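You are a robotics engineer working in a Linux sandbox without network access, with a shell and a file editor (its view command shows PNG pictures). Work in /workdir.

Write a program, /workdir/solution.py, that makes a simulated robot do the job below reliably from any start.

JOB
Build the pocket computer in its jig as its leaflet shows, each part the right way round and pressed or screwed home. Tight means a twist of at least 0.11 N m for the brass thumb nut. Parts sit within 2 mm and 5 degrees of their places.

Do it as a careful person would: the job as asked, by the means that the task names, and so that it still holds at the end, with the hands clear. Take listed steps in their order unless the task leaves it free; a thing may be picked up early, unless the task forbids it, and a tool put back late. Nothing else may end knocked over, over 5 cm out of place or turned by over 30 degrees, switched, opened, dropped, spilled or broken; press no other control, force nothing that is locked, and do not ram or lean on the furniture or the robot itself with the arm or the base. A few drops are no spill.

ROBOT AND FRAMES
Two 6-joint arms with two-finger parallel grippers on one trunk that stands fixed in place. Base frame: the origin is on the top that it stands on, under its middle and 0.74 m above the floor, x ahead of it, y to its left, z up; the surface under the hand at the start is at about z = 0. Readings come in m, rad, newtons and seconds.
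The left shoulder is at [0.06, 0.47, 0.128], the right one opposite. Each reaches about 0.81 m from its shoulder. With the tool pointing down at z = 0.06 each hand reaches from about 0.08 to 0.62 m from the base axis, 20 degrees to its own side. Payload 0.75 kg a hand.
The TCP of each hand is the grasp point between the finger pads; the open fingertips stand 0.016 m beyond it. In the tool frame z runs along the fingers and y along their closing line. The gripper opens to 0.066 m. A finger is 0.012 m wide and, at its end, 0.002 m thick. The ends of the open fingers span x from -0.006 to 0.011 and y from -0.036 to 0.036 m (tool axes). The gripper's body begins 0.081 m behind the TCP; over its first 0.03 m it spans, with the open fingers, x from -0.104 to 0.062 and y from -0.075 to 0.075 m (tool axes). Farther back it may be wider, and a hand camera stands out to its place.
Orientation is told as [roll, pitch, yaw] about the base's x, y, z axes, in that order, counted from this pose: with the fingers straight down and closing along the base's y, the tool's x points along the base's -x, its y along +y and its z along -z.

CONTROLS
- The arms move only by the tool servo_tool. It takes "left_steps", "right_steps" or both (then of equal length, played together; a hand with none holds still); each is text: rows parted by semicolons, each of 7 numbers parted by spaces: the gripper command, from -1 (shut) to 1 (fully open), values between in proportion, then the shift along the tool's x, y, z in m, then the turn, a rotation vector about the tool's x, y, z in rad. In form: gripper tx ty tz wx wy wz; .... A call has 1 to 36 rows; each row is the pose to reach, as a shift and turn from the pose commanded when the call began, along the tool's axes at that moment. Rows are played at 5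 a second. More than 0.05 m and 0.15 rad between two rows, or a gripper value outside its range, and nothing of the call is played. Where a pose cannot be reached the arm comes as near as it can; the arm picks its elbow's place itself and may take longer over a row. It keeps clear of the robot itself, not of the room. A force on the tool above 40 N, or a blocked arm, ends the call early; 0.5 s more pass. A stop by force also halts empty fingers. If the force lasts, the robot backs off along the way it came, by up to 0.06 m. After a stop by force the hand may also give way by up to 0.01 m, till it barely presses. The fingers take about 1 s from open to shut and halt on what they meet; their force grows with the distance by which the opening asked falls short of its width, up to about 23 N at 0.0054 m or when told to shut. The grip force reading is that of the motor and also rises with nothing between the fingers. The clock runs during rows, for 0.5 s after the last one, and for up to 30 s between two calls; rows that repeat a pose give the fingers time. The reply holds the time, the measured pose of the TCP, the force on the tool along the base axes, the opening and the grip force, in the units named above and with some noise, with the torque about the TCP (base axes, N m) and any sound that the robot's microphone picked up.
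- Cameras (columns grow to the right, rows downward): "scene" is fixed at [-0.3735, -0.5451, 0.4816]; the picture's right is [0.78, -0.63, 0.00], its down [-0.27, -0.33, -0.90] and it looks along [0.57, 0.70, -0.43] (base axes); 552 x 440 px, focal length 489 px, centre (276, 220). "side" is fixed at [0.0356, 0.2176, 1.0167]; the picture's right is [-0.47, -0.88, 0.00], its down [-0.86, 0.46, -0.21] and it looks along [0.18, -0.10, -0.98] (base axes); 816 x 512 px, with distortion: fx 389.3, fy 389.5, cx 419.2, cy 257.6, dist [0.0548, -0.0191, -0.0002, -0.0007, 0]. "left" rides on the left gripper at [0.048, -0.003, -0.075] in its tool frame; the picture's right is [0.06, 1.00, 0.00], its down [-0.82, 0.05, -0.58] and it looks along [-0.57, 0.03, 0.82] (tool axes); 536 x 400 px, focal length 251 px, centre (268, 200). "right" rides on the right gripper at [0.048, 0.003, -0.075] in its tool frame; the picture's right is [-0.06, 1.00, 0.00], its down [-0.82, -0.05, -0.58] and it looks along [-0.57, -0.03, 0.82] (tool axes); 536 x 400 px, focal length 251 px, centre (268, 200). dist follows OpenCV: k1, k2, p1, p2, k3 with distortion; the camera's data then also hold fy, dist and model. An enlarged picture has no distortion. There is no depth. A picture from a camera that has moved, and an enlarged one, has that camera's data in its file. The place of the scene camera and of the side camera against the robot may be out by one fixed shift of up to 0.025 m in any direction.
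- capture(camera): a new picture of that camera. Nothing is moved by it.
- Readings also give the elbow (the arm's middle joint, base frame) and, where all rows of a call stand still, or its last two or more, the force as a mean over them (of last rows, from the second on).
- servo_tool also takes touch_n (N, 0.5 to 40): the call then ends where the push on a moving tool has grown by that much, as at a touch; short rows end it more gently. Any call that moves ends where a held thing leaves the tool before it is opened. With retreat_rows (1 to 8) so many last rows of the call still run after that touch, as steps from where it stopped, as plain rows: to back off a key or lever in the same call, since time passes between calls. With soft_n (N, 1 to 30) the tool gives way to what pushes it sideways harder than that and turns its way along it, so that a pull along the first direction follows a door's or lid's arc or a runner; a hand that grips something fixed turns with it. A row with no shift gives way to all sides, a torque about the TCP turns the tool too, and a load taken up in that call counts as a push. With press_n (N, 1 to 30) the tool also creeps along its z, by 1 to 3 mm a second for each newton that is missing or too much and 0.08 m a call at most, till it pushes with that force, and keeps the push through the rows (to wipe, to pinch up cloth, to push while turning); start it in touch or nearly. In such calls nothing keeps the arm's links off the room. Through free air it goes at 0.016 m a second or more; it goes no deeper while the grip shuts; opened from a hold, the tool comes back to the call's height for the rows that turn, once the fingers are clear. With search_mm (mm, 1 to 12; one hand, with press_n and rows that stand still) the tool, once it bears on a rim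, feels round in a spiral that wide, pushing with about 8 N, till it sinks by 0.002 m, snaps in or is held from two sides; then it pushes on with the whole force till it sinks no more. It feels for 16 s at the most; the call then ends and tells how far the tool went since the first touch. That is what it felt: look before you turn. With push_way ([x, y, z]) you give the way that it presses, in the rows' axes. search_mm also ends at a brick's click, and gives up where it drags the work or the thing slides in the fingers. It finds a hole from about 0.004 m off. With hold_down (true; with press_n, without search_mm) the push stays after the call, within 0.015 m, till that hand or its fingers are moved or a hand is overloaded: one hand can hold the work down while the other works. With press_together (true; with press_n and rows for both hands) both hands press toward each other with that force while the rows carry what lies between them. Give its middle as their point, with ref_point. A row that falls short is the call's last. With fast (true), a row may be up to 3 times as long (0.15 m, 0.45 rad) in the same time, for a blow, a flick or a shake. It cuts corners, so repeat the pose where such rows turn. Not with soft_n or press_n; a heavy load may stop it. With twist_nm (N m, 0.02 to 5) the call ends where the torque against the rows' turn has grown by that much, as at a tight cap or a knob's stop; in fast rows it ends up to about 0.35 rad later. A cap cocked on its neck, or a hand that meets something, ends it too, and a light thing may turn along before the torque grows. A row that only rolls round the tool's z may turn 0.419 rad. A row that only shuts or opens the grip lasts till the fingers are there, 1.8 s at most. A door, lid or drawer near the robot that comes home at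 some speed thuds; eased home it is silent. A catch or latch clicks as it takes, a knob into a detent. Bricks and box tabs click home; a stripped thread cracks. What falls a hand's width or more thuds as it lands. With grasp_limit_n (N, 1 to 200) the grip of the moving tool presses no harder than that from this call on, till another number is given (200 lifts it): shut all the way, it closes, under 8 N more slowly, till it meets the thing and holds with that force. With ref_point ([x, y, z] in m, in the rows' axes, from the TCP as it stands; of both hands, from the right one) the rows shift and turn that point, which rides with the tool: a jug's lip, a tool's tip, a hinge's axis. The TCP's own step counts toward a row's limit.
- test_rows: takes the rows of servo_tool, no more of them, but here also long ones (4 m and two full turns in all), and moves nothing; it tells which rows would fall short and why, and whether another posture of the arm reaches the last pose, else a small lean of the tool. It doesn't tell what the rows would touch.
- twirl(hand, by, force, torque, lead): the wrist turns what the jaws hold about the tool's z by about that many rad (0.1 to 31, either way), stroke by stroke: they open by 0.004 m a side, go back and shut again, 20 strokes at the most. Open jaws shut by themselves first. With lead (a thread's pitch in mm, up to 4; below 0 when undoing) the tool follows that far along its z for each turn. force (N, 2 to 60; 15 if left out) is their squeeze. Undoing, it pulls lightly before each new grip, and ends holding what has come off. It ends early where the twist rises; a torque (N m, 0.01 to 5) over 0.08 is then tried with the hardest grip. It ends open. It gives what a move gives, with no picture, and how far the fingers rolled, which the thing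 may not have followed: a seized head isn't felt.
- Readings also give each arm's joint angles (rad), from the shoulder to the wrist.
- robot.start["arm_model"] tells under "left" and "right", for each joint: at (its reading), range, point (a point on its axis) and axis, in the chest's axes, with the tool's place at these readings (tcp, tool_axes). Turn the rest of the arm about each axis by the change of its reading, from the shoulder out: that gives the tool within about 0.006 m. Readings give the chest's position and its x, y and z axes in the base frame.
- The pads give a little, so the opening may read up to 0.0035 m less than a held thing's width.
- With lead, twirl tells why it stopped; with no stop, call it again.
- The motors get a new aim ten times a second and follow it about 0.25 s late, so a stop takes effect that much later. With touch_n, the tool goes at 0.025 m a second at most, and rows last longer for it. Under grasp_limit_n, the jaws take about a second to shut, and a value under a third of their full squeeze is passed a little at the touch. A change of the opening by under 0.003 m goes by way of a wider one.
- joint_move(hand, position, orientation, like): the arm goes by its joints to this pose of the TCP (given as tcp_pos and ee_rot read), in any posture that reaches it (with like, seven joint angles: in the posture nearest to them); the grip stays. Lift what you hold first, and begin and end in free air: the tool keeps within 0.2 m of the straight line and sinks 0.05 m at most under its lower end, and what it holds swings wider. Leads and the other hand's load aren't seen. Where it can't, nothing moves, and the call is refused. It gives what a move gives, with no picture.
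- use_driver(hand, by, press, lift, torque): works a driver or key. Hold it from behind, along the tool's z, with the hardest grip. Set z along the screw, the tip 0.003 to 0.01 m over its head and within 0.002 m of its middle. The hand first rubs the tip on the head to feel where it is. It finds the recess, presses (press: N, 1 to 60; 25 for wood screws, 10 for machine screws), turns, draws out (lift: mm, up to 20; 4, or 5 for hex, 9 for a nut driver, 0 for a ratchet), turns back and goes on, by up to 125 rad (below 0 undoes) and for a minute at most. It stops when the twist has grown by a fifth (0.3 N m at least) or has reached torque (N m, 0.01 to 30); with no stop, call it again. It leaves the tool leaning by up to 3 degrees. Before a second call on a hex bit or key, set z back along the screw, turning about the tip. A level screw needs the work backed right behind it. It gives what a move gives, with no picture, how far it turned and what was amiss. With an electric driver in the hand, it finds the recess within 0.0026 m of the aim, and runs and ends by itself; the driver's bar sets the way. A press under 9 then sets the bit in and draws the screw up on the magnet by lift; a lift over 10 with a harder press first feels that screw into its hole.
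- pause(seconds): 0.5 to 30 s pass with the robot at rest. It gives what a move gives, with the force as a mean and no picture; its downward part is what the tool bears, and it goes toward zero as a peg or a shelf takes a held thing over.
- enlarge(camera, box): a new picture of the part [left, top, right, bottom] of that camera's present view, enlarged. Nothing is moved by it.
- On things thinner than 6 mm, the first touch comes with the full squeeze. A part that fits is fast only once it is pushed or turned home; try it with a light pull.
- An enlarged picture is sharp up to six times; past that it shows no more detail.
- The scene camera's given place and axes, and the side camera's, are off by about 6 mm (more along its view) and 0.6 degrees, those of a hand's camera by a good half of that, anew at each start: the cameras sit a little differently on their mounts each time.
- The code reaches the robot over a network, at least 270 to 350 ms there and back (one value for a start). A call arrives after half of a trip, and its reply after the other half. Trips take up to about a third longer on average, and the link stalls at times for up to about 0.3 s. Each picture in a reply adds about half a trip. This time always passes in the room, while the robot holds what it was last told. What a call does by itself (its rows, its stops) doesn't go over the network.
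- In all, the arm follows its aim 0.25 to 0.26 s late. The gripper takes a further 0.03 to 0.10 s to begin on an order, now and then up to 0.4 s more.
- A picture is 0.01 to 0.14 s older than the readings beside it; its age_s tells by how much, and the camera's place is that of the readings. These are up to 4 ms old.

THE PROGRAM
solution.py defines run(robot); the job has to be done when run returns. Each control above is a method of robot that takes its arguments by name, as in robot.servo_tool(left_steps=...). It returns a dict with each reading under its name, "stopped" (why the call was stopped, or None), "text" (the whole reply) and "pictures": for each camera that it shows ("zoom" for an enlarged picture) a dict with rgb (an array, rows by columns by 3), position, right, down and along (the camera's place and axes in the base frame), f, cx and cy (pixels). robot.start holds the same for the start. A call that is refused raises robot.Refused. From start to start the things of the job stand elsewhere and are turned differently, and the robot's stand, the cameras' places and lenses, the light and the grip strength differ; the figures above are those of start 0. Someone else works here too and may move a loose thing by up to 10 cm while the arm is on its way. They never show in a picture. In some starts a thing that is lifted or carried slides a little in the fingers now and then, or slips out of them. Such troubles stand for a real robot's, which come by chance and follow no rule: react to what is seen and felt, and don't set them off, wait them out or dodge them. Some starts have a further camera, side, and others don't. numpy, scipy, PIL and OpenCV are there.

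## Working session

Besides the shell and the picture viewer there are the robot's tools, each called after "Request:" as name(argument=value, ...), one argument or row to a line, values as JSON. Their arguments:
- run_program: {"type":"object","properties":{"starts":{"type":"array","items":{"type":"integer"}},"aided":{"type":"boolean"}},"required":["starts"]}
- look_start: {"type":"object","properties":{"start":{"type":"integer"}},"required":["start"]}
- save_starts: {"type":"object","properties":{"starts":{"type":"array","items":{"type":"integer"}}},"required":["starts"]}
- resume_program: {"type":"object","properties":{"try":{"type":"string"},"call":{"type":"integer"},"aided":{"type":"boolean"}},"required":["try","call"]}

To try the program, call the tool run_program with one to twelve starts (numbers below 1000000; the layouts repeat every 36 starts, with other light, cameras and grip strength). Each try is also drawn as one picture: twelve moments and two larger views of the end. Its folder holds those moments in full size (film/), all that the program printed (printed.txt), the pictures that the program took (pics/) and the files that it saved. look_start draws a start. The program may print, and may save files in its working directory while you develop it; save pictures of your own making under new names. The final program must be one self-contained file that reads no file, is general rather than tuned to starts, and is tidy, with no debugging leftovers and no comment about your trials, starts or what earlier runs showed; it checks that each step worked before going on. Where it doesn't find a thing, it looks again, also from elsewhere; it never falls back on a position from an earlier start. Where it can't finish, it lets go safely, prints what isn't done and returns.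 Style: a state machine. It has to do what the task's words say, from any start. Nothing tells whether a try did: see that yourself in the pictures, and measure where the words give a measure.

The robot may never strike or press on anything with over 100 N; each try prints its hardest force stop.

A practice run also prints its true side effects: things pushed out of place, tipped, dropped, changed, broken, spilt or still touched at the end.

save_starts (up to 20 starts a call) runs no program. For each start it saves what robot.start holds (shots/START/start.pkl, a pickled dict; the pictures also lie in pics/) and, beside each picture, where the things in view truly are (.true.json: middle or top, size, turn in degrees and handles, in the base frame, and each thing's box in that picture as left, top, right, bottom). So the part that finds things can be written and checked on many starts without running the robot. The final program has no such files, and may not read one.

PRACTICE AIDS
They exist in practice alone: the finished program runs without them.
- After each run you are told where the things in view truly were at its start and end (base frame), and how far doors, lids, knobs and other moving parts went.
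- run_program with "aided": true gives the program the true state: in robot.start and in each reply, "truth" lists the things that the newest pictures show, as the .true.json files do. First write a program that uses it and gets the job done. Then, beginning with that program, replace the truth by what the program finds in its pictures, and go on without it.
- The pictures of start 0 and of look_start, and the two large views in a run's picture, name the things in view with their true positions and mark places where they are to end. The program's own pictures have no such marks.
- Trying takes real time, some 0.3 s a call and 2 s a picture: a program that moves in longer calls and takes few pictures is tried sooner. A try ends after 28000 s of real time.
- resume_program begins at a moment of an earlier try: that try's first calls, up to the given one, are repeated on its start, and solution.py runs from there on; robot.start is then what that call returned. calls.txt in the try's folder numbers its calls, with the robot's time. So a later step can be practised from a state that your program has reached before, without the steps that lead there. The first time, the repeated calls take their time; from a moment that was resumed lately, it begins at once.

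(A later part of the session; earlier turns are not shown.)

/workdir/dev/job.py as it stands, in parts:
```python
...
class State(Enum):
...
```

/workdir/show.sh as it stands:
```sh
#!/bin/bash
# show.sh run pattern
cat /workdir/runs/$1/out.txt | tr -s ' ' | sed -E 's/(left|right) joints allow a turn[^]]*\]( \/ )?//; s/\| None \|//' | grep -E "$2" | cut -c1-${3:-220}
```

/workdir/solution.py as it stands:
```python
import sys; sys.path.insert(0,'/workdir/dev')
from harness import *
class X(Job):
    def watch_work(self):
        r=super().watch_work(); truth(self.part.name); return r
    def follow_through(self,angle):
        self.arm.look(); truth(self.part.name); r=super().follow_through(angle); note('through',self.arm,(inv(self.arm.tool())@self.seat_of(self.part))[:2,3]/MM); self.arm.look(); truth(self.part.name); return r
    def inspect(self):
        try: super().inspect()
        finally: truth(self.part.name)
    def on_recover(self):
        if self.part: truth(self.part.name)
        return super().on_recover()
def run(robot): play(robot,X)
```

```bash
cd /workdir; ./show.sh 028_start2035 '' 170 | awk -F'[# ]' '$2>=835 && $2<=1031' | grep -E 'PECK|push 28|STATE|HEARD|INSPECT|SETBACK|plan|hover|discover' ; ./show.sh 028_start2035 '' 170 | awk -F'[# ]' '$2>=960 && $2<=995' | grep -v -E 'held|jig '; echo; ./show.sh 028_start1023 '' 170 | awk -F'[# ]' '$2>=700' | grep -E -B2 'PECK|HEARD' | grep -v -E '^--|held|jig'
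```

```text
#836 push 28 [ 1.54 2.1 -2.65 -0.03 0.65 0.05] F[-1. 6. 26.] Mz 0.06 w54.7 
#837 PECK failed [1. 0.] [-2. 0.66] 
#855 push 28 [ 0.8 2.11 -2.45 -0.03 -0.01 0.03] F[ 2. -5. 30.] Mz 0.15 w54.7 
#856 PECK failed [-1. 0.] [-2. 0.74] 
#873 push 28 [ 1.4 1.96 -2.75 -0.43 -0.28 0.05] F[ 2. -1. 28.] Mz 0.0 w54.7 
#874 PECK failed [0. 0.] [-2. 0.83] 
#890 push 28 [ 0.87 1.07 -2.31 -0.12 0.27 0.12] F[-0. 1. 31.] Mz -0.06 w54.7 
#891 PECK failed [1. 1.5] [-1.98 0.23] 
#916 push 28 [ 0.41 2.79 -2.45 -0.27 -0.13 -0.02] F[ 4. -4. 29.] Mz 0.0 w54.7 
#917 PECK failed [-1. -1.5] [-1.53 1.13] 
#939 push 28 [-0.03 0.74 -2.05 -0.22 0.3 0.01] F[-0. 1. 26.] Mz 0.08 w54.7 
#940 PECK failed [-1. 1.5] [-1.3 0.28] 
#966 push 28 [ 0.84 2.79 -2.55 -0.24 -0.32 0.06] F[-0. 3. 26.] Mz 0.05 w54.7 
#967 PECK failed [ 1. -1.5] [-1.68 1.17] 
#968 SETBACK the screen unit does not go into its seat 
#968 STATE State.RECOVER screen unit 
#972 STATE State.FIND screen unit 
#975 discover screen unit [0.93 s0.92 n326 l0.95 v0.97 f1.0] [283.12 -1.22 29.15] o380
#975 STATE State.PLAN screen unit 
#975 plan left 0 0.05 False [283.12 -1.22 29.15] [283.66 -0.94 27.9 ] 
#978 STATE State.TAKE screen unit 
#992 STATE State.INSERT screen unit 
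#994 HEARD snap 
#998 STATE State.PRESS screen unit 
#998 STATE State.INSPECT screen unit 
#999 INSPECT screen unit [0.97 s0.99 n285 l0.95 v0.66 f1.0] [ 0.36 0.06 -0.59 0.28 -0.21 0.01] 0 o391
#999 STATE State.NEXT_PART screen unit 
#999 STATE State.PLAN keyboard unit 
#999 plan right 0 0.00 False [ 369.94 -209.22 0.54] [211.67 -0.37 27.9 ] 
#1002 STATE State.TAKE keyboard unit 
#1010 STATE State.INSERT keyboard unit 
#1025 HEARD snap 
#1029 STATE State.PRESS keyboard unit 
#1029 STATE State.INSPECT keyboard unit 
#1030 INSPECT keyboard unit [0.97 s0.97 n684 l0.97 v0.69 f1.0] [ 0.25 -0.67 0.34 0.23 0.09 0.06] 0 o410
#1030 STATE State.NEXT_PART keyboard unit 
#1030 STATE State.FINISH None 
#960 misfit [ 0.45 -0.03 2.35 0.12 0.33 -0.04] 
#960 truth [('een unit', [0.28, 0.0, 0.036], [0.029, 0.042], -90.0, 1)] 
#961 push 7 [ 0.53 2.76 -2.58 -0.11 0.3 0.08] F[ 1. 1. 11.] Mz 0.19 w54.7 
#962 push 10 [ 0.43 2.86 -2.57 -0.1 0.36 -0.09] F[-1. 6. 10.] Mz -0.16 w54.7 
#963 push 14 [ 0.43 2.85 -2.54 -0.1 0.59 -0.08] F[ 2. -1. 16.] Mz 0.0 w54.7 
#964 push 18 [ 0.74 2.78 -2.53 -0.34 -0.21 0.01] F[ 5. -9. 21.] Mz 0.19 w54.7 
#965 push 23 [ 0.84 2.79 -2.55 -0.24 -0.32 0.06] F[-0. 1. 23.] Mz 0.34 w54.7 
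#966 push 28 [ 0.84 2.79 -2.55 -0.24 -0.32 0.06] F[-0. 3. 26.] Mz 0.05 w54.7 
#967 misfit [ 0.37 -0.02 2.25 0.16 0.3 -0.06] 
#967 truth [('een unit', [0.28, 0.0, 0.036], [0.029, 0.042], -90.0, 0)] 
#967 PECK failed [ 1. -1.5] [-1.68 1.17] 
#968 SETBACK the screen unit does not go into its seat 
#968 STATE State.RECOVER screen unit 
#968 truth [('een unit', [0.28, 0.0, 0.038], [0.031, 0.044], -90.0, 1)] 
#972 STATE State.FIND screen unit 
#975 discover screen unit [0.93 s0.92 n326 l0.95 v0.97 f1.0] [283.12 -1.22 29.15] o380
#975 STATE State.PLAN screen unit 
#975 plan left 0 0.05 False [283.12 -1.22 29.15] [283.66 -0.94 27.9 ] 
#978 base middle frame [0.00 s0.46 n417 l0.00 v0.00 f0.0] [-0.08 -0.02 -0. 0. -0. -0.04] o382
#978 STATE State.TAKE screen unit 
#980 follow screen unit [0.95 s0.97 n266 l0.93 v0.73 f1.0] [-0.15 -0.26 -0.2 0.77 -0.21 0.03] o383
#982 follow screen unit [0.97 s0.98 n315 l0.95 v0.71 f1.0] [-0.3 -0.43 -0.01 0.48 0.05 0. ] o384
#984 follow screen unit [0.96 s0.95 n292 l0.96 v0.69 f1.0] [-0.09 -0.1 -0.11 0.11 0.03 0.03] o385
#984 take miss [ 4.55 -2.3 0.54 0.34 0.31 -0.06] 
#986 follow screen unit [0.96 s0.97 n292 l0.96 v0.66 f1.0] [-0.01 0.09 -0. 0.01 0.02 -0.02] o386
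#986 take miss [ 3.53 -1.85 0.52 0.23 0.05 -0.04] 
#988 follow screen unit [0.97 s0.97 n300 l0.96 v0.62 f1.0] [ 0.07 0.1 0.01 -0.02 0.01 0.02] o387
#988 take miss [ 0.77 -0.7 2.31 0.2 -0. -0.04] 
#990 follow screen unit [0.96 s0.96 n302 l0.96 v0.61 f1.0] [-0.11 -0.07 -0.1 -0.03 0.01 -0.01] o388
#990 take miss [ 0.91 -0.92 2.78 0.05 -0.35 -0.05] 
#991 closed 54.70 
#992 gripped screen unit [0.95 s0.94 n326 l0.96 v0.61 f1.0] [ 0.06 -0.76 0.03 -0.02 -0.01 0.04] o389
#992 STATE State.INSERT screen unit 
#993 push 4 [-0.86 0.52 -0.55 -0.48 -0.5 -0.02] F[ 1. -1. 9.] Mz -0.06 w54.7 
#994 HEARD snap 
#994 push 7 [-0.76 0.53 -0.46 -0.37 -0.5 -0.13] F[ 0. 2. 10.] Mz -0.13 w54.7 

#734 misfit [-2.21 0.31 1.31 -0.24 1.64 -0.03] 
#734 truth [('een unit', [0.28, 0.003, 0.036], [0.028, 0.043], -91.0, 2)] 
#734 PECK failed [0. 0.] [-1.33 0.19] 
#751 misfit [-0.08 0.29 1.33 -0.4 -0.22 0.17] 
#751 truth [('een unit', [0.28, 0.001, 0.036], [0.029, 0.042], -91.0, 0)] 
#751 PECK failed [0. 0.] [-1.37 0.36] 
#779 misfit [-0.16 0.86 1.42 -0.1 0.21 0.15] 
#779 truth [('een unit', [0.281, 0.001, 0.036], [0.03, 0.042], -91.0, 0)] 
#779 PECK failed [0. 1.] [-1.47 0.28] 
#808 misfit [-0.16 0.33 1.2 -0.42 0.01 0.2 ] 
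#808 truth [('een unit', [0.28, 0.001, 0.036], [0.03, 0.041], -91.0, 0)] 
#808 PECK failed [ 0. -1.] [-1.57 1.08] 
#831 misfit [ 0.47 0.33 1.24 -0.27 0.2 0.19] 
#831 truth [('een unit', [0.28, 0.0, 0.036], [0.03, 0.042], -91.0, 0)] 
#831 PECK failed [1. 0.] [-1.88 1.28] 
#856 misfit [-0.17 0.39 1.24 -0.31 0.2 0.28] 
#856 truth [('een unit', [0.28, 0.001, 0.036], [0.03, 0.042], -90.0, 0)] 
#856 PECK failed [-1. 0.] [-1.39 1.51] 
#887 misfit [-0.3 0.24 1.15 -0.38 -0.75 0.29] 
#887 truth [('een unit', [0.28, 0.001, 0.036], [0.029, 0.042], -90.0, 1)] 
#887 PECK failed [0. 0.] [-1.57 1.66] 
#917 push 4 [-1.26 -0.13 -4.41 -0.08 -0.25 -0.11] F[ 1. -2. 3.] Mz -0.1 w50.5 
#918 push 4 [-0.57 -0.55 -1.66 0.15 0.04 -0.1 ] F[-2. 5. 3.] Mz -0.04 w50.5 
#919 HEARD snap 
#952 truth [('ard unit', [0.208, 0.002, 0.042], [0.035, 0.049], -90.0, 1)] 
#953 push 4 [-0.94 -0.64 -2.85 0.23 -0.56 0.03] F[-1. -2. 1.] Mz -0.04 w54.5 
#954 HEARD snap 
```

```bash
cd /workdir; python - <<'E'
import glob,re
# for each screen / keyboard insertion: force at which it snapped, number of pecks
for d in sorted(glob.glob('runs/0[12]*_start*/out.txt')):
    if int(d[5:8])<21: continue
    lines=[re.sub(' +',' ',l) for l in open(d)]
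    res=[]; part=None
    for i,l in enumerate(lines):
        m=re.match(r'#\d+ STATE State.(\w+) (.*?) ?$',l.strip())
        if m:
            if m[2]!=part: part=m[2]; pecks=0
            st=m[1]
        if part in('screen unit','keyboard unit'):
            if ' plan ' in l: hand=l.split()[2][0]+l.split()[3]
            if 'PECK' in l: pecks+=1
            if 'HEARD' in l and 'snap' in l:
                p=next((x for x in lines[i:i+2] if ' push ' in x),'')
                res.append(f"{part[:3]} {hand} {st[:3]} pecks{pecks} F{p.split()[2] if p else '?'}")
    g=re.findall(r'closed (5\d\.\d)',''.join(lines))
    print(d[5:-8],res,g[-2:])
E
```

```text
021_start12 ['scr l0 INS pecks0 F4', 'key r0 INS pecks0 F7'] ['54.4', '54.4']
021_start15 ['scr l0 INS pecks0 F4', 'key r0 INS pecks0 F4'] ['54.4', '54.4']
021_start17 ['scr l0 INS pecks0 F7', 'key l-10 INS pecks0 F4'] ['54.4', '54.4']
021_start19 ['scr l0 INS pecks0 F4', 'key r0 INS pecks0 F4'] ['54.5', '54.5']
021_start20 ['scr l0 INS pecks0 F7', 'key r0 INS pecks0 F4'] ['54.6', '54.6']
021_start22 ['scr l0 INS pecks0 F4', 'key r-10 INS pecks0 F7'] ['54.7', '54.7']
021_start23 ['scr l0 INS pecks0 F4', 'key r0 INS pecks0 F4'] ['54.4', '54.4']
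021_start24 ['scr l0 INS pecks0 F4', 'key r0 INS pecks0 F4'] ['54.5', '54.5']
021_start25 [] []
021_start26 ['scr l0 INS pecks0 F7', 'key r0 INS pecks0 F4'] ['54.4', '54.4']
022_start12 [] []
023_start1 ['scr l0 INS pecks0 F10', 'key r0 INS pecks0 F4'] ['54.6', '54.6']
023_start10 ['scr l0 INS pecks0 F4', 'key r0 INS pecks0 F4'] ['54.5', '54.5']
023_start13 ['scr l0 INS pecks0 F4', 'key r0 INS pecks0 F7'] ['54.6', '54.6']
023_start27 ['scr l0 INS pecks0 F4', 'key r0 INS pecks0 F4'] ['54.5', '54.5']
023_start28 [] []
023_start3 ['scr l0 INS pecks0 F4', 'key r10 INS pecks0 F4'] ['54.6', '54.6']
023_start32 [] []
023_start33 ['scr l0 INS pecks0 F7', 'key r0 INS pecks0 F4'] ['54.7', '54.7']
023_start34 ['scr l0 INS pecks0 F4', 'key r0 INS pecks0 F4'] ['54.6', '54.6']
023_start35 ['scr l0 INS pecks0 F4', 'key r0 INS pecks0 F4'] ['54.6', '54.6']
024_start33 [] []
025_start0 ['scr l0 INS pecks0 F4', 'key l-10 INS pecks0 F4'] ['54.6', '54.6']
025_start12 ['scr l0 INS pecks0 F4', 'key r0 INS pecks0 F4'] ['54.4', '54.4']
025_start16 ['scr l0 INS pecks0 F7', 'key r0 INS pecks0 F7'] ['54.7', '54.7']
025_start25 ['scr l0 INS pecks0 F4', 'key r0 INS pecks0 F7'] ['54.4', '54.4']
025_start28 ['scr l0 INS pecks0 F4', 'key r-10 INS pecks0 F4'] ['54.5', '54.5']
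025_start32 ['scr l0 INS pecks0 F4', 'key r0 INS pecks0 F4'] ['54.6', '54.6']
025_start33 ['scr l0 INS pecks0 F4', 'key l0 INS pecks0 F4'] ['54.7', '54.7']
025_start34 ['scr l0 INS pecks0 F4', 'key r0 INS pecks0 F4'] ['54.6', '54.6']
025_start6 [] []
025_start68 ['scr l0 INS pecks0 F7', 'key r0 INS pecks0 F4'] ['54.5', '54.5']
026_start16 ['scr l0 INS pecks0 F4', 'key r0 INS pecks0 F4'] ['54.7', '54.7']
026_start33 ['scr l0 INS pecks0 F4', 'key r0 INS pecks0 F4'] ['54.7', '54.7']
026_start34 ['scr l0 INS pecks0 F4', 'key r0 INS pecks0 F4'] ['54.6', '54.6']
026_start41 ['scr l0 INS pecks0 F7', 'key r0 INS pecks0 F4'] ['54.5', '54.5']
026_start43 ['scr l0 INS pecks0 F7', 'key r0 INS pecks0 F4'] ['54.7', '54.6']
026_start44 ['scr l0 INS pecks0 F4', 'key r0 INS pecks0 F4'] ['54.6', '54.6']
026_start45 ['scr l0 INS pecks0 F7', 'key r0 INS pecks0 F4'] ['54.6', '54.6']
026_start47 ['scr l0 INS pecks0 F4', 'key r0 INS pecks0 F4'] ['54.6', '54.6']
026_start50 ['scr l0 INS pecks0 F7', 'key r0 INS pecks0 F4'] ['54.5', '54.5']
026_start6 ['scr l0 INS pecks0 F4', 'key r0 INS pecks0 F4'] ['54.6', '54.6']
028_start1023 ['scr l0 PRE pecks7 F4', 'key r0 INS pecks0 F4'] ['54.5', '54.5']
028_start1029 ['scr l0 INS pecks0 F4', 'key r0 INS pecks0 F7'] ['54.5', '54.5']
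028_start1040 ['scr l0 INS pecks0 F7', 'key r0 INS pecks0 F7'] ['54.4', '54.4']
028_start2033 ['scr l10 INS pecks0 F7', 'key r0 INS pecks0 F4'] ['54.6', '54.6']
028_start2035 ['scr l0 INS pecks11 F7', 'key r0 INS pecks0 F4'] ['54.7', '54.7']
028_start2036 ['scr l0 INS pecks0 F4', 'key r0 INS pecks0 F4'] ['54.7', '54.3']
028_start2038 ['scr l0 INS pecks0 F4', 'key r-10 INS pecks0 F4'] ['54.5', '54.5']
028_start2039 ['scr l0 INS pecks0 F4', 'key r0 INS pecks0 F7'] ['54.7', '54.7']
028_start2040 ['scr l0 INS pecks0 F7', 'key r0 INS pecks0 F4'] ['54.6', '54.6']
028_start2042 ['scr l0 INS pecks0 F7', 'key r0 INS pecks0 F4'] ['54.7', '54.7']
```

```bash
cd /workdir; python - <<'E'
import glob,re,collections
C=collections.defaultdict(collections.Counter); P=collections.defaultdict(collections.Counter)
for d in sorted(glob.glob('runs/0[12]*_start*/out.txt')):
    if int(d[5:8])<18: continue
    lines=[re.sub(' +',' ',l) for l in open(d)]
    part=None; pecks=0
    for i,l in enumerate(lines):
        m=re.match(r'#\d+ STATE State.(\w+) (.*?) ?$',l.strip())
        if m:
            if m[1]=='NEXT_PART' and part and part!='None':
                P[part][pecks]+=1; pecks=0
            part=m[2]; st=m[1]
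        if 'PECK' in l: pecks+=1
        if 'HEARD' in l and 'snap' in l:
            p=next((x for x in lines[i:i+2] if ' push ' in x),'')
            C[part][st[:3]+(p.split()[2] if p else '?')]+=1
for k,v in C.items(): print(k,dict(v))
for k,v in P.items(): print('pecks',k,sorted(v.items()))
E
./show.sh 028_start1029 '' 170 | awk -F'[# ]' '$2>=326 && $2<=385' | grep -v -E 'push|jig '; ./show.sh 028_start2036 '' 170 | awk -F'[# ]' '$2>=84 && $2<=126' | grep -v -E 'jig '
```

```text
processor module {'INS4': 57, 'INS10': 1, 'INS?': 1, 'INS7': 8, 'PRE4': 2}
copper heat sink {'INS4': 63, 'INS?': 1, 'INS7': 5, 'PRE4': 1}
lithium cell {'INS4': 33, 'INS7': 74, 'INS14': 7, 'INS10': 23, 'INS18': 1}
screen unit {'INS4': 40, 'INS7': 21, 'INS10': 1, 'PRE4': 1}
keyboard unit {'INS4': 50, 'INS7': 13}
pecks main board [(0, 70), (1, 1)]
pecks processor module [(0, 61), (1, 6), (2, 2)]
pecks copper heat sink [(0, 68), (1, 1)]
pecks round speaker [(0, 63), (1, 5), (3, 1)]
pecks lithium cell [(0, 136), (1, 1), (11, 1)]
pecks middle frame [(0, 47), (1, 20), (4, 1), (11, 1)]
pecks brass thumb nut [(0, 124), (1, 7), (2, 1), (5, 1)]
pecks screen unit [(0, 60), (7, 1), (11, 2)]
pecks keyboard unit [(0, 63)]
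#326 follow copper heat sink [0.68 s0.57 n270 l0.80 v1.00 f1.0] [-0.09 -0.02 -0.23 0.41 -0.07 0.21] o097
#326 take miss [-0.17 -1.82 0.34 -0.04 -0.41 -0. ] 
#327 closed 27.30 
#329 gripped copper heat sink [0.72 s0.67 n1352 l0.78 v1.00 f1.0] [ 0.31 -1.78 -0.15 0.01 -0.32 -0.03] o098
#329 STATE State.INSERT copper heat sink 
#332 held copper heat sink [0.70 s0.69 n1347 l0.72 v1.00 f1.0] [0.70 s0.69 n1343 l0.72 v1.00 f1.0] [ 0.01 -0.01 -0.07 -0.08 0.18 -0.01] o099
#333 SETBACK stopped in row 19 (left hand): the held thing left the tool; the commanded pose is now the measured one 
#333 STATE State.RECOVER copper heat sink 
#333 truth [('eat sink', [0.275, 0.075, 0.014], [0.004, 0.024], -128.0, 16)] 
#339 STATE State.FIND copper heat sink 
#341 discover copper heat sink [0.83 s0.81 n124 l0.85 v0.98 f1.0] [281.68 76.35 4.99] o100
#341 STATE State.PLAN copper heat sink 
#341 plan left 10 7.26 False [281.68 76.35 4.99] [278.4 29.44 21. ] 
#343 base main board [0.00 s0.94 n310 l0.00 v0.00 f0.0] [-0.01 0.01 0. 0. 0. -0.04] o102
#343 STATE State.TAKE copper heat sink 
#345 follow copper heat sink [0.77 s0.63 n70 l0.94 v1.00 f1.0] [ 0.63 0.05 2.55 -0.01 -0.06 -2.91] o103
#347 follow copper heat sink [0.66 s0.51 n175 l0.84 v1.00 f1.0] [-0.9 0.09 2.14 0.76 -0.7 1.26] o104
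#349 follow copper heat sink [0.56 s0.45 n199 l0.70 v1.00 f1.0] [ 0.13 0.17 -0.01 1.47 -2.54 0.36] o105
#349 take miss [0.77 2.34 0.07 1.32 2.83 0.8 ] 
#351 follow copper heat sink [0.51 s0.36 n212 l0.72 v1.00 f1.0] [-0.12 0.02 0.15 0.77 -0.02 0.09] o106
#351 SETBACK the copper heat sink is not where it was 
#351 STATE State.RECOVER copper heat sink 
#351 truth [('eat sink', [0.275, 0.075, 0.014], [0.004, 0.024], -128.0, 16)] 
#355 STATE State.FIND copper heat sink 
#357 discover copper heat sink [0.89 s0.88 n118 l0.89 v1.00 f1.0] [281.17 75.67 7.38] o107
#357 STATE State.PLAN copper heat sink 
#357 plan left 10 4.30 False [281.17 75.67 7.38] [278.43 29.46 21. ] 
#359 base main board [0.00 s0.93 n308 l0.00 v0.00 f0.0] [-0. -0.01 0. 0. -0. -0.03] o109
#359 STATE State.TAKE copper heat sink 
#361 follow copper heat sink [0.77 s0.63 n83 l0.95 v1.00 f1.0] [-1.1 0.57 2.96 0.01 -0.05 -0.05] o110
#363 follow copper heat sink [0.65 s0.49 n174 l0.86 v1.00 f1.0] [-0.35 -0.22 0.31 0.01 -0.92 0.34] o111
#365 follow copper heat sink [0.51 s0.37 n221 l0.72 v1.00 f1.0] [-0.29 -0.08 -0.35 0.73 -0.83 -0.04] o112
#365 SETBACK the copper heat sink is not where it was 
#365 STATE State.RECOVER copper heat sink 
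#365 truth [('eat sink', [0.275, 0.075, 0.014], [0.004, 0.024], -128.0, 16)] 
#369 STATE State.FIND copper heat sink 
#371 discover copper heat sink [0.88 s0.87 n118 l0.89 v0.99 f1.0] [281.25 75.91 6.21] o113
#371 STATE State.PLAN copper heat sink 
#371 plan left 10 6.42 False [281.25 75.91 6.21] [278.44 29.47 21. ] 
#373 base main board [0.00 s0.93 n315 l0.00 v0.00 f0.0] [-0. 0.04 0. 0. -0. 0.03] o115
#373 STATE State.TAKE copper heat sink 
#375 follow copper heat sink [0.80 s0.69 n124 l0.92 v1.00 f1.0] [-0.95 -0.71 2.63 -0.03 -0.09 0.27] o116
#377 follow copper heat sink [0.81 s0.71 n175 l0.91 v1.00 f1.0] [ 0.01 -0.41 -0.32 -0.18 -0.24 0.17] o117
#379 follow copper heat sink [0.82 s0.75 n219 l0.90 v1.00 f1.0] [-0.23 -0.02 0.56 -0.6 0.22 -0.2 ] o118
#379 take miss [-1.94 -0.6 0.5 -0.64 -0.23 -0.23] 
#381 follow copper heat sink [0.79 s0.71 n204 l0.87 v1.00 f1.0] [-0.06 0.02 -0.01 -0.36 0.17 -0.11] o119
#381 take miss [-0.55 -1.56 -0.65 -0.21 0.06 -0.34] 
#382 closed 27.30 
#384 gripped copper heat sink [0.84 s0.79 n1299 l0.90 v1.00 f1.0] [ 0.33 -1.47 0.11 0.75 0.8 0.4 ] o120
#384 STATE State.INSERT copper heat sink 
#84 INSPECT main board [0.88 s0.98 n399 l0.79 v0.99 f1.0] [-0.41 -0.14 -0.56 -0.22 -0.16 -0.11] 0 o028
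#84 truth [('in board', [0.275, 0.001, 0.018], [0.013, 0.022], -90.0, 0)] 
#84 STATE State.NEXT_PART main board 
#84 STATE State.PLAN processor module 
#84 plan left 0 0.00 False [308.55 121.73 -1.18] [272.91 29.27 14.9 ] 
#87 base main board [0.00 s0.96 n280 l0.00 v0.00 f0.0] [-0.03 -0.03 0. -0. 0. 0. ] o030
#87 STATE State.TAKE processor module 
#89 follow processor module [0.81 s0.72 n97 l0.92 v1.00 f1.0] [-3.1 1.19 -0.08 -0.05 0.03 -0.11] o031
#91 follow processor module [0.80 s0.72 n122 l0.89 v1.00 f1.0] [-0.63 0.85 -0.14 -0.24 0.37 0.13] o032
#93 follow processor module [0.83 s0.76 n133 l0.90 v1.00 f1.0] [-0.25 0.04 -0.17 -0.63 0.21 0.2 ] o033
#93 take miss [ 1.88 0.74 0.58 0.36 -0.47 -0.14] 
#95 follow processor module [0.82 s0.76 n131 l0.89 v1.00 f1.0] [-0.07 0.11 -0.11 -0.3 0.11 0.16] o034
#95 take miss [ 0.28 1.22 -1.05 0.36 -0.19 -0.29] 
#96 closed 22.40 
#96 SETBACK the fingers did not close on the processor module 
#96 STATE State.RECOVER processor module 
#96 truth [('r module', [0.311, 0.116, 0.004], [0.0, 0.008], 139.0, 0)] 
#100 STATE State.FIND processor module 
#102 discover processor module [0.97 s0.99 n129 l0.95 v1.00 f1.0] [311.75 118.02 -3.21] o035
#102 STATE State.PLAN processor module 
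#102 plan left 0 0.00 False [311.75 118.02 -3.21] [272.88 29.3 14.9 ] 
#104 base main board [0.00 s0.96 n277 l0.00 v0.00 f0.0] [-0.02 -0.07 0. -0. 0. -0.01] o037
#104 STATE State.TAKE processor module 
#106 follow processor module [0.85 s0.79 n96 l0.92 v1.00 f1.0] [-1.03 0.85 -0.1 -0.05 0.07 -0.3 ] o038
#108 follow processor module [0.82 s0.74 n124 l0.91 v1.00 f1.0] [-0.69 0.61 -0.17 -0.3 0.25 0.02] o039
#110 follow processor module [0.82 s0.75 n132 l0.89 v1.00 f1.0] [ 0.01 0.04 -0.12 -0.94 0.38 0.31] o040
#110 take miss [ 0.24 1.08 -0.45 0.61 -0.75 0.12] 
#111 closed 42.90 
#112 gripped processor module [0.72 s0.72 n120 l0.89 v0.99 f0.0] [-0.26 -0.21 -0.13 -0.35 -0.19 0.31] o041
#112 STATE State.INSERT processor module 
#114 held processor module [0.76 s0.78 n116 l0.91 v0.99 f0.0] [0.70 s0.68 n112 l0.89 v0.99 f0.0] [-0.1 0.23 -0.47 0.16 0.29 0.1 ] o042
#116 held processor module [0.80 s0.90 n117 l0.87 v0.99 f0.0] [0.73 s0.76 n117 l0.85 v0.99 f0.0] [-0.06 0.07 -0.23 -0.62 -0.31 0.11] o043
#116 misfit [ 0.2 -1.06 46.96 -0.81 -0.63 0.11] 
#116 truth [('r module', [0.272, 0.029, 0.064], [0.059, 0.069], -91.0, 2)] 
#118 held processor module [0.78 s0.86 n110 l0.87 v0.99 f0.0] [0.73 s0.77 n110 l0.86 v0.99 f0.0] [-0.07 0.17 -0.29 -0.1 -0.26 0.08] o045
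#118 misfit [0.63 1.46 7.47 0.51 0.09 0.15] 
#118 truth [('r module', [0.274, 0.029, 0.025], [0.02, 0.03], -90.0, 2)] 
#120 held processor module [0.80 s0.88 n103 l0.88 v0.99 f0.0] [0.72 s0.75 n102 l0.86 v0.99 f0.0] [-0.09 0.24 -0.33 0.17 -0.29 0.11] o047
#120 misfit [ 0.91 0.29 7.44 0.51 -0.03 -0.09] 
#120 truth [('r module', [0.273, 0.029, 0.025], [0.02, 0.03], -91.0, 2)] 
#122 held processor module [0.82 s0.93 n110 l0.88 v0.99 f0.0] [0.73 s0.76 n103 l0.86 v0.99 f0.0] [-0.08 0.24 -0.29 0.22 -0.17 0.12] o049
#122 MOVED [-0.43 1.33 -1.93 2.96 -0.8 -0.18] 
#122 misfit [ 0.23 1.35 5.75 3.31 -0.48 -0.41] 
#122 truth [('r module', [0.273, 0.029, 0.024], [0.02, 0.029], -91.0, 2)] 
#124 held processor module [0.80 s0.88 n111 l0.89 v0.99 f0.0] [0.80 s0.88 n112 l0.89 v0.99 f0.0] [-0.02 0.03 -0.1 0.23 0.17 -0.03] o051
#124 misfit [-1.41 -1.38 6.11 0.11 0.24 -0.48] 
#124 truth [('r module', [0.27, 0.03, 0.025], [0.02, 0.03], -91.0, 2)] 
#126 held processor module [0.79 s0.86 n106 l0.89 v0.99 f0.0] [0.78 s0.85 n110 l0.89 v0.99 f0.0] [-0.02 0.03 -0.09 0.12 0.02 -0. ] o053
#126 misfit [ 0.41 0.73 5.48 0.62 -0.43 -0.03] 
#126 truth [('r module', [0.272, 0.029, 0.024], [0.02, 0.029], -90.0, 2)] 
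```

```bash
cd /workdir; ls; wc -l final_027.py solution.py dev/*.py | tail -60; diff -rq dev dev_027 | head
```

```text
__pycache__
build.py
built.py
dev
dev_014
dev_018
dev_021
dev_027
ds
final_027.py
mont.py
ovm.py
pics
pm2.py
runs
shots
show.sh
solution.py
start0
tab.py
     8 dev/e6.py
    36 dev/e7.py
    11 dev/e8.py
     8 dev/ed.py
   120 dev/finder.py
    11 dev/g1.py
    74 dev/geom.py
   448 dev/handling.py
    74 dev/harness.py
   197 dev/job.py
    25 dev/kin.py
     8 dev/l1.py
    14 dev/l2.py
    20 dev/l3.py
    14 dev/l4.py
    14 dev/l5.py
     7 dev/lg.py
    27 dev/m1.py
    20 dev/m2.py
   126 dev/models.py
     7 dev/n1.py
    38 dev/n2.py
     4 dev/n3.py
    17 dev/n4.py
    24 dev/n5.py
    10 dev/p1.py
    98 dev/parts.py
   138 dev/planner.py
    19 dev/plot.py
    36 dev/pm.py
    39 dev/rec.py
    18 dev/s1.py
    18 dev/s2.py
     6 dev/s3.py
    14 dev/s4.py
    14 dev/s5.py
     7 dev/s6.py
   174 dev/seeing.py
    32 dev/sol_exp2.py
    14 dev/sol_log.py
    40 dev/sol_screwexp.py
   118 dev/solids.py
    13 dev/t1.py
    19 dev/t2.py
    22 dev/t3.py
    10 dev/t4.py
    63 dev/tools.py
     7 dev/tr.py
   173 dev/vision.py
    23 dev/z1.py
    17 dev/z10.py
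    14 dev/z2.py
    15 dev/z3.py
    25 dev/z4.py
    48 dev/z5.py
    11 dev/z6.py
    44 dev/z7.py
    10 dev/z8.py
    18 dev/z9.py
  5744 total
Only in dev: __pycache__
Only in dev: b1.py
Only in dev: b2.py
Only in dev: b3.py
Only in dev: b4.py
Only in dev: ba.py
Only in dev: base.py
Only in dev: d0.py
Only in dev: d1.py
Only in dev: d2.py
```

```bash
cd /workdir; cat dev/parts.py; cat dev/job.py
```

```text
from bench import *

# ---------------------------------------------------------------------------- the parts and their seats

LOOSE, SNAP, THREAD = "loose", "snap", "thread"
ANY_WAY = 15 * DEG
TILTS = (0, 10, -10, 20, -20, 30, -30)


class Hold:
    """A way to hold a part: the tool's pose in the part's frame, and the width between the fingers."""

    def __init__(self, height, yaw, width, tilt, shift=0):
        rotation, lean = turn((0, tilt * DEG, 0)) @ TOOL_DOWN, math.sin(tilt * DEG)
        tip = np.array([-6.4 * lean, 0, height + 5 * abs(lean)]) * MM       # a leaning pad touches with its low corner
        self.tool = flat_pose(shift * MM, 0, 0, yaw * DEG) @ pose(rotation, tip - rotation @ FINGERTIP)
        self.width, self.tilt, self.cost = width * MM, tilt, (tilt / 12) ** 2
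        self.opening = min(self.width + 0.010, OPEN)
        self.grounded = height == 0


class Part(Thing):
    """A part of the computer. Lengths are in mm.

    It rests on `base`, at the place `seat` in the jig. It is still free at the height `rim` above its seat, has
    found its way in below the height `entry`, and comes down `aside` to pass what stands next to the seat. Below
    the height `snug` its catch may have a hold on it, so that lifting it would take the work along.
    Each grip, and the place to press on it, is the height of the fingertips, the yaw of the tool and the width
    between the fingers. Spare grips, which have a shift along the part as well, only serve to move it on the
    bench. A catch takes less than `force`. A landmark helps to place other parts once it is in."""

    def __init__(self, name, shape, base, seat, fastening=LOOSE, rim=0.0, entry=0.0, aside=0.0, snug=0.8, grips=(),
                 spares=(), press=None, force=0, period=2 * math.pi, repeat=0.0, landmark=True):
        super().__init__(name, shape, period)
        self.base, self.seat, self.fastening = base, flat_pose(*np.array(seat) * MM), fastening
        self.rim, self.entry, self.aside, self.snug, self.repeat = np.array([rim, entry, aside, snug, repeat]) * MM
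        self.force, self.landmark, self.small = force, landmark, self.pattern.radius < 0.022
        self.holds = [Hold(height, yaw + flip, width, tilt) for height, yaw, width in grips
                      for flip in (0, 180) for tilt in TILTS]
        self.spares = [Hold(height, yaw + flip, width, tilt, side * shift) for height, yaw, width, shift in spares
                       for side in (SIDES if shift else (0,)) for flip in (0, 180) for tilt in TILTS]
        self.presses = [Hold(press[0], press[1] + flip, press[2], 0) for flip in (0, 180) if press]
        self.spin = 5 if period == ANY_WAY else None        # the turn that cannot be seen, as an index into a step
        self.play = spread((5, 5, 3), (0.7, 0.7, 4))        # how far it may be from where it was seen from afar
        self.built_in, self.doubt, self.not_at = None, None, []

    def narrowed(self, doubt):
        """A covariance without the turn that cannot be seen on a round part."""
        doubt = doubt.copy()
        if self.spin is not None:
            doubt[self.spin], doubt[:, self.spin], doubt[self.spin, self.spin] = 0, 0, 1e-10
        return doubt

    def turns(self):
        """The turns that leave the part as it is."""
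        return [flat_pose(0, 0, 0, yaw) for yaw in np.arange(0, 6.28, self.period)]

    def home(self):
        """Its seat in the jig, as its base really lies."""
        return self.base.built_in @ inv(self.base.seat) @ self.seat

    def covers(self, other):
        """Whether this part, in its seat, hides all of another one."""
        corners = apply(inv(self.seat) @ other.seat, other.shape.corners)
        return (other.seat[2, 3] < self.seat[2, 3] and (corners[:, :2] > self.shape.low[:2]).all()
                and (corners[:, :2] < self.shape.high[:2]).all())

    def rests_on(self, other):
        return self is other or (self.base is not None and self.base.rests_on(other))


def kit():
    """The back shell, and after it the parts in the leaflet's order."""
    shell = Part("back shell", shell_shape(), None, (0, 0, 0))
    shell.built_in = shell.seat
    board = Part("main board", board_shape(), shell, (0, 30, 12.9), LOOSE, 7.5, 2,
                 grips=[(0, 0, 50)], spares=[(0, 0, 50, 28)])
    processor = Part("processor module", processor_shape(), board, (-28, 27, 14.9), SNAP, 3, 5,
                     grips=[(1.5, 90, 44)], press=(4.8, 90, 35), force=10,
                     spares=[(1.5, 0, 30, 0), (1.5, 0, 30, 12), (0, 56, 52, 0), (0, -56, 52, 0)])
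    sink = Part("copper heat sink", sink_shape(), board, (-28, 27, 21), SNAP, 3.5, 5,
                grips=[(1.5, 0, 28), (1.5, 90, 28)], press=(10, 0, 11), force=10, period=90 * DEG, landmark=False)
    speaker = Part("round speaker", speaker_shape(), board, (30, 27, 14.9), LOOSE, 4, 1.8,
                   grips=[(6, 90, 28)], period=ANY_WAY, landmark=False)
    cells = [Part("lithium cell", cell_shape(), shell, (x, -33, 11.4), SNAP, 15, 10.5, snug=9,
                  grips=[(3.5, 0, 18)], spares=[(3.5, 90, 49.5, 0), (3.5, 0, 18, 14)], press=(18, 90, 24), force=18,
                  landmark=False) for x in (-28, 28)]
    for cell in cells:
        cell.spin, cell.play = 3, spread((5, 5, 4), (0, 8, 5))
    frame = Part("middle frame", frame_shape(), shell, (0, 0, 8.9), LOOSE, 15, 1.8,
                 grips=[(17, 0, 16)], spares=[(17, 0, 16, 25)])
    nuts = [Part("brass thumb nut", nut_shape(), shell, (x, 0, 31.9), THREAD, 9.5, 6.8,
                 grips=[(0, 0, 15)], period=ANY_WAY, landmark=False) for x in STUDS]
    screen = Part("screen unit", screen_shape(), frame, (0, 36, 27.9), SNAP, 4.5, 6, 3,
                  grips=[(7, 0, 56)], spares=[(4, 0, 56, 25)], press=(11, 0, 50), force=28)
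    keyboard = Part("keyboard unit", keyboard_shape(), frame, (0, -36, 27.9), SNAP, 4.5, 6, -3,
                    grips=[(7.3, 0, 56)], spares=[(4, 0, 56, 25)], press=(11, 0, 50), force=28, repeat=11)
    return [shell, board, processor, sink, speaker, *cells, frame, *nuts, screen, keyboard]
from enum import Enum, auto

from handling import *

# ---------------------------------------------------------------------------- the job

SETBACKS_ALLOWED = 9        # for each part


class State(Enum):
    CALIBRATE = auto()
    SURVEY = auto()
    NEXT_PART = auto()
    FIND = auto()
    PLAN = auto()
    TAKE = auto()
    RELAY = auto()
    INSERT = auto()
    SCREW = auto()
    PRESS = auto()
    INSPECT = auto()
    RECOVER = auto()
    GIVE_UP = auto()
    FINISH = auto()
    DONE = auto()


class Job(Handler):
    """The state machine. Each state is a method that gives the next state or raises a Setback."""

    def __init__(self, robot):
        super().__init__(robot)
        self.views, self.surveys, self.setbacks, self.trouble = [], 0, 0, None

    def run(self, state=State.CALIBRATE):
        while state is not State.DONE:
            note("STATE", state, self.part and self.part.name)
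            try:
                state = getattr(self, "on_" + state.name.lower())()
            except Exception as setback:        # whatever went wrong, the hand must not be left in the work
                note("SETBACK", setback, "" if isinstance(setback, Setback) else __import__("traceback").format_exc())
                self.setbacks, self.trouble = self.setbacks + 1, self.trouble if state is State.GIVE_UP else setback
                if state is State.FINISH:
                    state = State.DONE
                elif state is State.GIVE_UP:
                    state = State.FINISH
                else:
                    state = State.RECOVER if self.setbacks <= SETBACKS_ALLOWED else State.GIVE_UP
        missing = [part.name for part in self.parts if part.built_in is None]
        print(f"Not done: {', '.join(missing)} ({self.trouble})." if missing else "All parts are built in.")
        for doubt in self.doubts:
            print(f"Not sure: {doubt}.")

    def on_calibrate(self):
        for arm in self.arms:
            self.arm = arm
            self.learn_arm(arm)
            self.views += self.survey(arm)
        self.find_leaflet(self.views)
        self.jig_surveyed = self.jig.place
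        self.take_stock()
        return State.NEXT_PART

    def on_survey(self):
        self.surveys += 1
        self.views = [view for arm in self.arms for view in self.survey(arm, self.surveys)]
        self.take_stock()
        if self.part.place is None:
            raise Setback(f"the {self.part.name} was not found")
        return State.PLAN

    def take_stock(self):
        """Finds all loose parts in the survey's pictures, the large ones first."""
        loose = [part for part in self.parts if part.built_in is None]
        for part in loose:
            part.place = None
        for part in sorted(loose, key=lambda part: -part.pattern.radius):
            self.discover(part, self.views)

    def on_next_part(self):
        self.part, self.setbacks = next((part for part in self.parts if part.built_in is None), None), 0
        if self.part is None:
            return State.FINISH
        for arm in self.arms:
            arm.catches = 0
        return State.SURVEY if self.part.place is None else State.PLAN

    def on_find(self):
        """Looks for the part round where it was last known, from two heights."""
        part, last = self.part, self.part.place
        if last is None:
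            return State.SURVEY
        part.place = None
        arms = sorted(self.arms, key=lambda arm: norm(last[:2, 3] - arm.chain.points[0, :2]))
        for arm, distance, yaw in ((arms[0], 0.22, 0), (arms[0], 0.33, 0), (arms[1], 0.26, 60 * DEG)):
            self.arm = arm
            view = self.look_at(arm, last[:3, 3] * (1, 1, 0), distance, yaw)
            if view is None:
                continue
            fallen_first = norm(last[:2, 3] - self.jig.place[:2, 3]) < 0.12
            searches = [lambda: self.discover(part, [view]), lambda: self.discover_fallen(part, view, last)]
            if any(search() for search in (searches[::-1] if fallen_first else searches)):
                return State.PLAN
        part.not_at.append(last[:2, 3])
        return State.SURVEY

    def on_plan(self):
        self.jig.place = self.jig_surveyed
        self.move = self.plan(self.part, self.views)
        if self.move.relay:
            self.arm = self.move.arm
            view = self.look_at(self.arm, self.move.target[:3, 3], 0.3)
            self.move = self.plan(self.part, self.views if view is None else [view])
        self.arm = self.move.arm
        note("plan", self.arm.hand, self.move.hold.tilt, self.move.cost, self.move.relay, self.move.source[:3, 3] / MM, self.move.target[:3, 3] / MM)
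        if not self.move.relay:
            self.rehearse()
            if self.on_stud(self.part):
                return State.SCREW
        return State.TAKE

    def on_take(self):
        self.approach()
        self.grip()
        return State.RELAY if self.move.relay else State.INSERT

    def on_relay(self):
        self.set_down(self.move.target)
        self.setbacks += 0.5
        return State.PLAN if self.setbacks <= SETBACKS_ALLOWED else State.GIVE_UP

    def on_insert(self):
        self.insert()
        self.let_go()
        return State.PLAN if self.part.fastening == THREAD else State.PRESS

    def on_screw(self):
        self.screw()
        return State.PRESS

    def on_press(self):
        """Presses on the part if its catch has not shut, and on the parts in reach if one was heard to open."""
        part = self.part
        if part.fastening == SNAP and not self.arm.clicked and not self.press_home(part):
            raise Setback(f"the catch of the {part.name} does not shut")
        placed = [other for other in self.built() + [part] if other.presses]
        suspects = sorted((other for other in placed if not any(lid.covers(other) for lid in placed)),
                          key=lambda other: (norm(other.seat[:2, 3] - part.seat[:2, 3]), other.seat[2, 3]))
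        for suspect in suspects + suspects[:1]:
            if self.open_catches() > 0:
                self.press_home(suspect)
        if self.open_catches() > 0:
            self.doubts.append(f"a catch was heard to open while the {part.name} went in, and not to shut again")
        return State.INSPECT

    def on_inspect(self):
        self.inspect()
        return State.NEXT_PART

    def on_recover(self):
        if isinstance(self.trouble, Blocked) and self.move is not None:
            self.move.hold.cost += 10
        self.empty_hand()
        if self.jig_surveyed is None:
            return State.CALIBRATE
        self.jig.place = self.jig_surveyed
        return State.FIND

    def empty_hand(self):
        """Puts down what the hand still holds, and takes the hand out of the work."""
        arm = self.arm
        arm.order(arm.robot.pause, seconds=0.5)
        if self.in_hand is not None and self.holding() and not arm.clicked and not self.entered(self.held_place()):
            spots = self.free_spots(self.part, self.views, arm, arm)
            spot = next((spot for _, spot in spots if self.take_cost(arm, self.part, self.move.hold, spot) < 1), None)
            if spot is not None:
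                self.set_down(spot)
                return
            self.lower(arm.tool() @ flat_pose(0, 0, arm.tip()[2]))
        if self.in_hand is not None:
            self.part.place, self.in_hand = self.held_place(), None
        arm.set_opening(arm.opening + 0.007)
        self.withdraw()

    def on_give_up(self):
        self.empty_hand()
        return State.FINISH

    def on_finish(self):
        for arm in self.arms:
            if arm.tool()[1, 3] * arm.side < 0.34:
                self.park(arm)
        return State.DONE


def run(robot):
    Job(robot).run()
```

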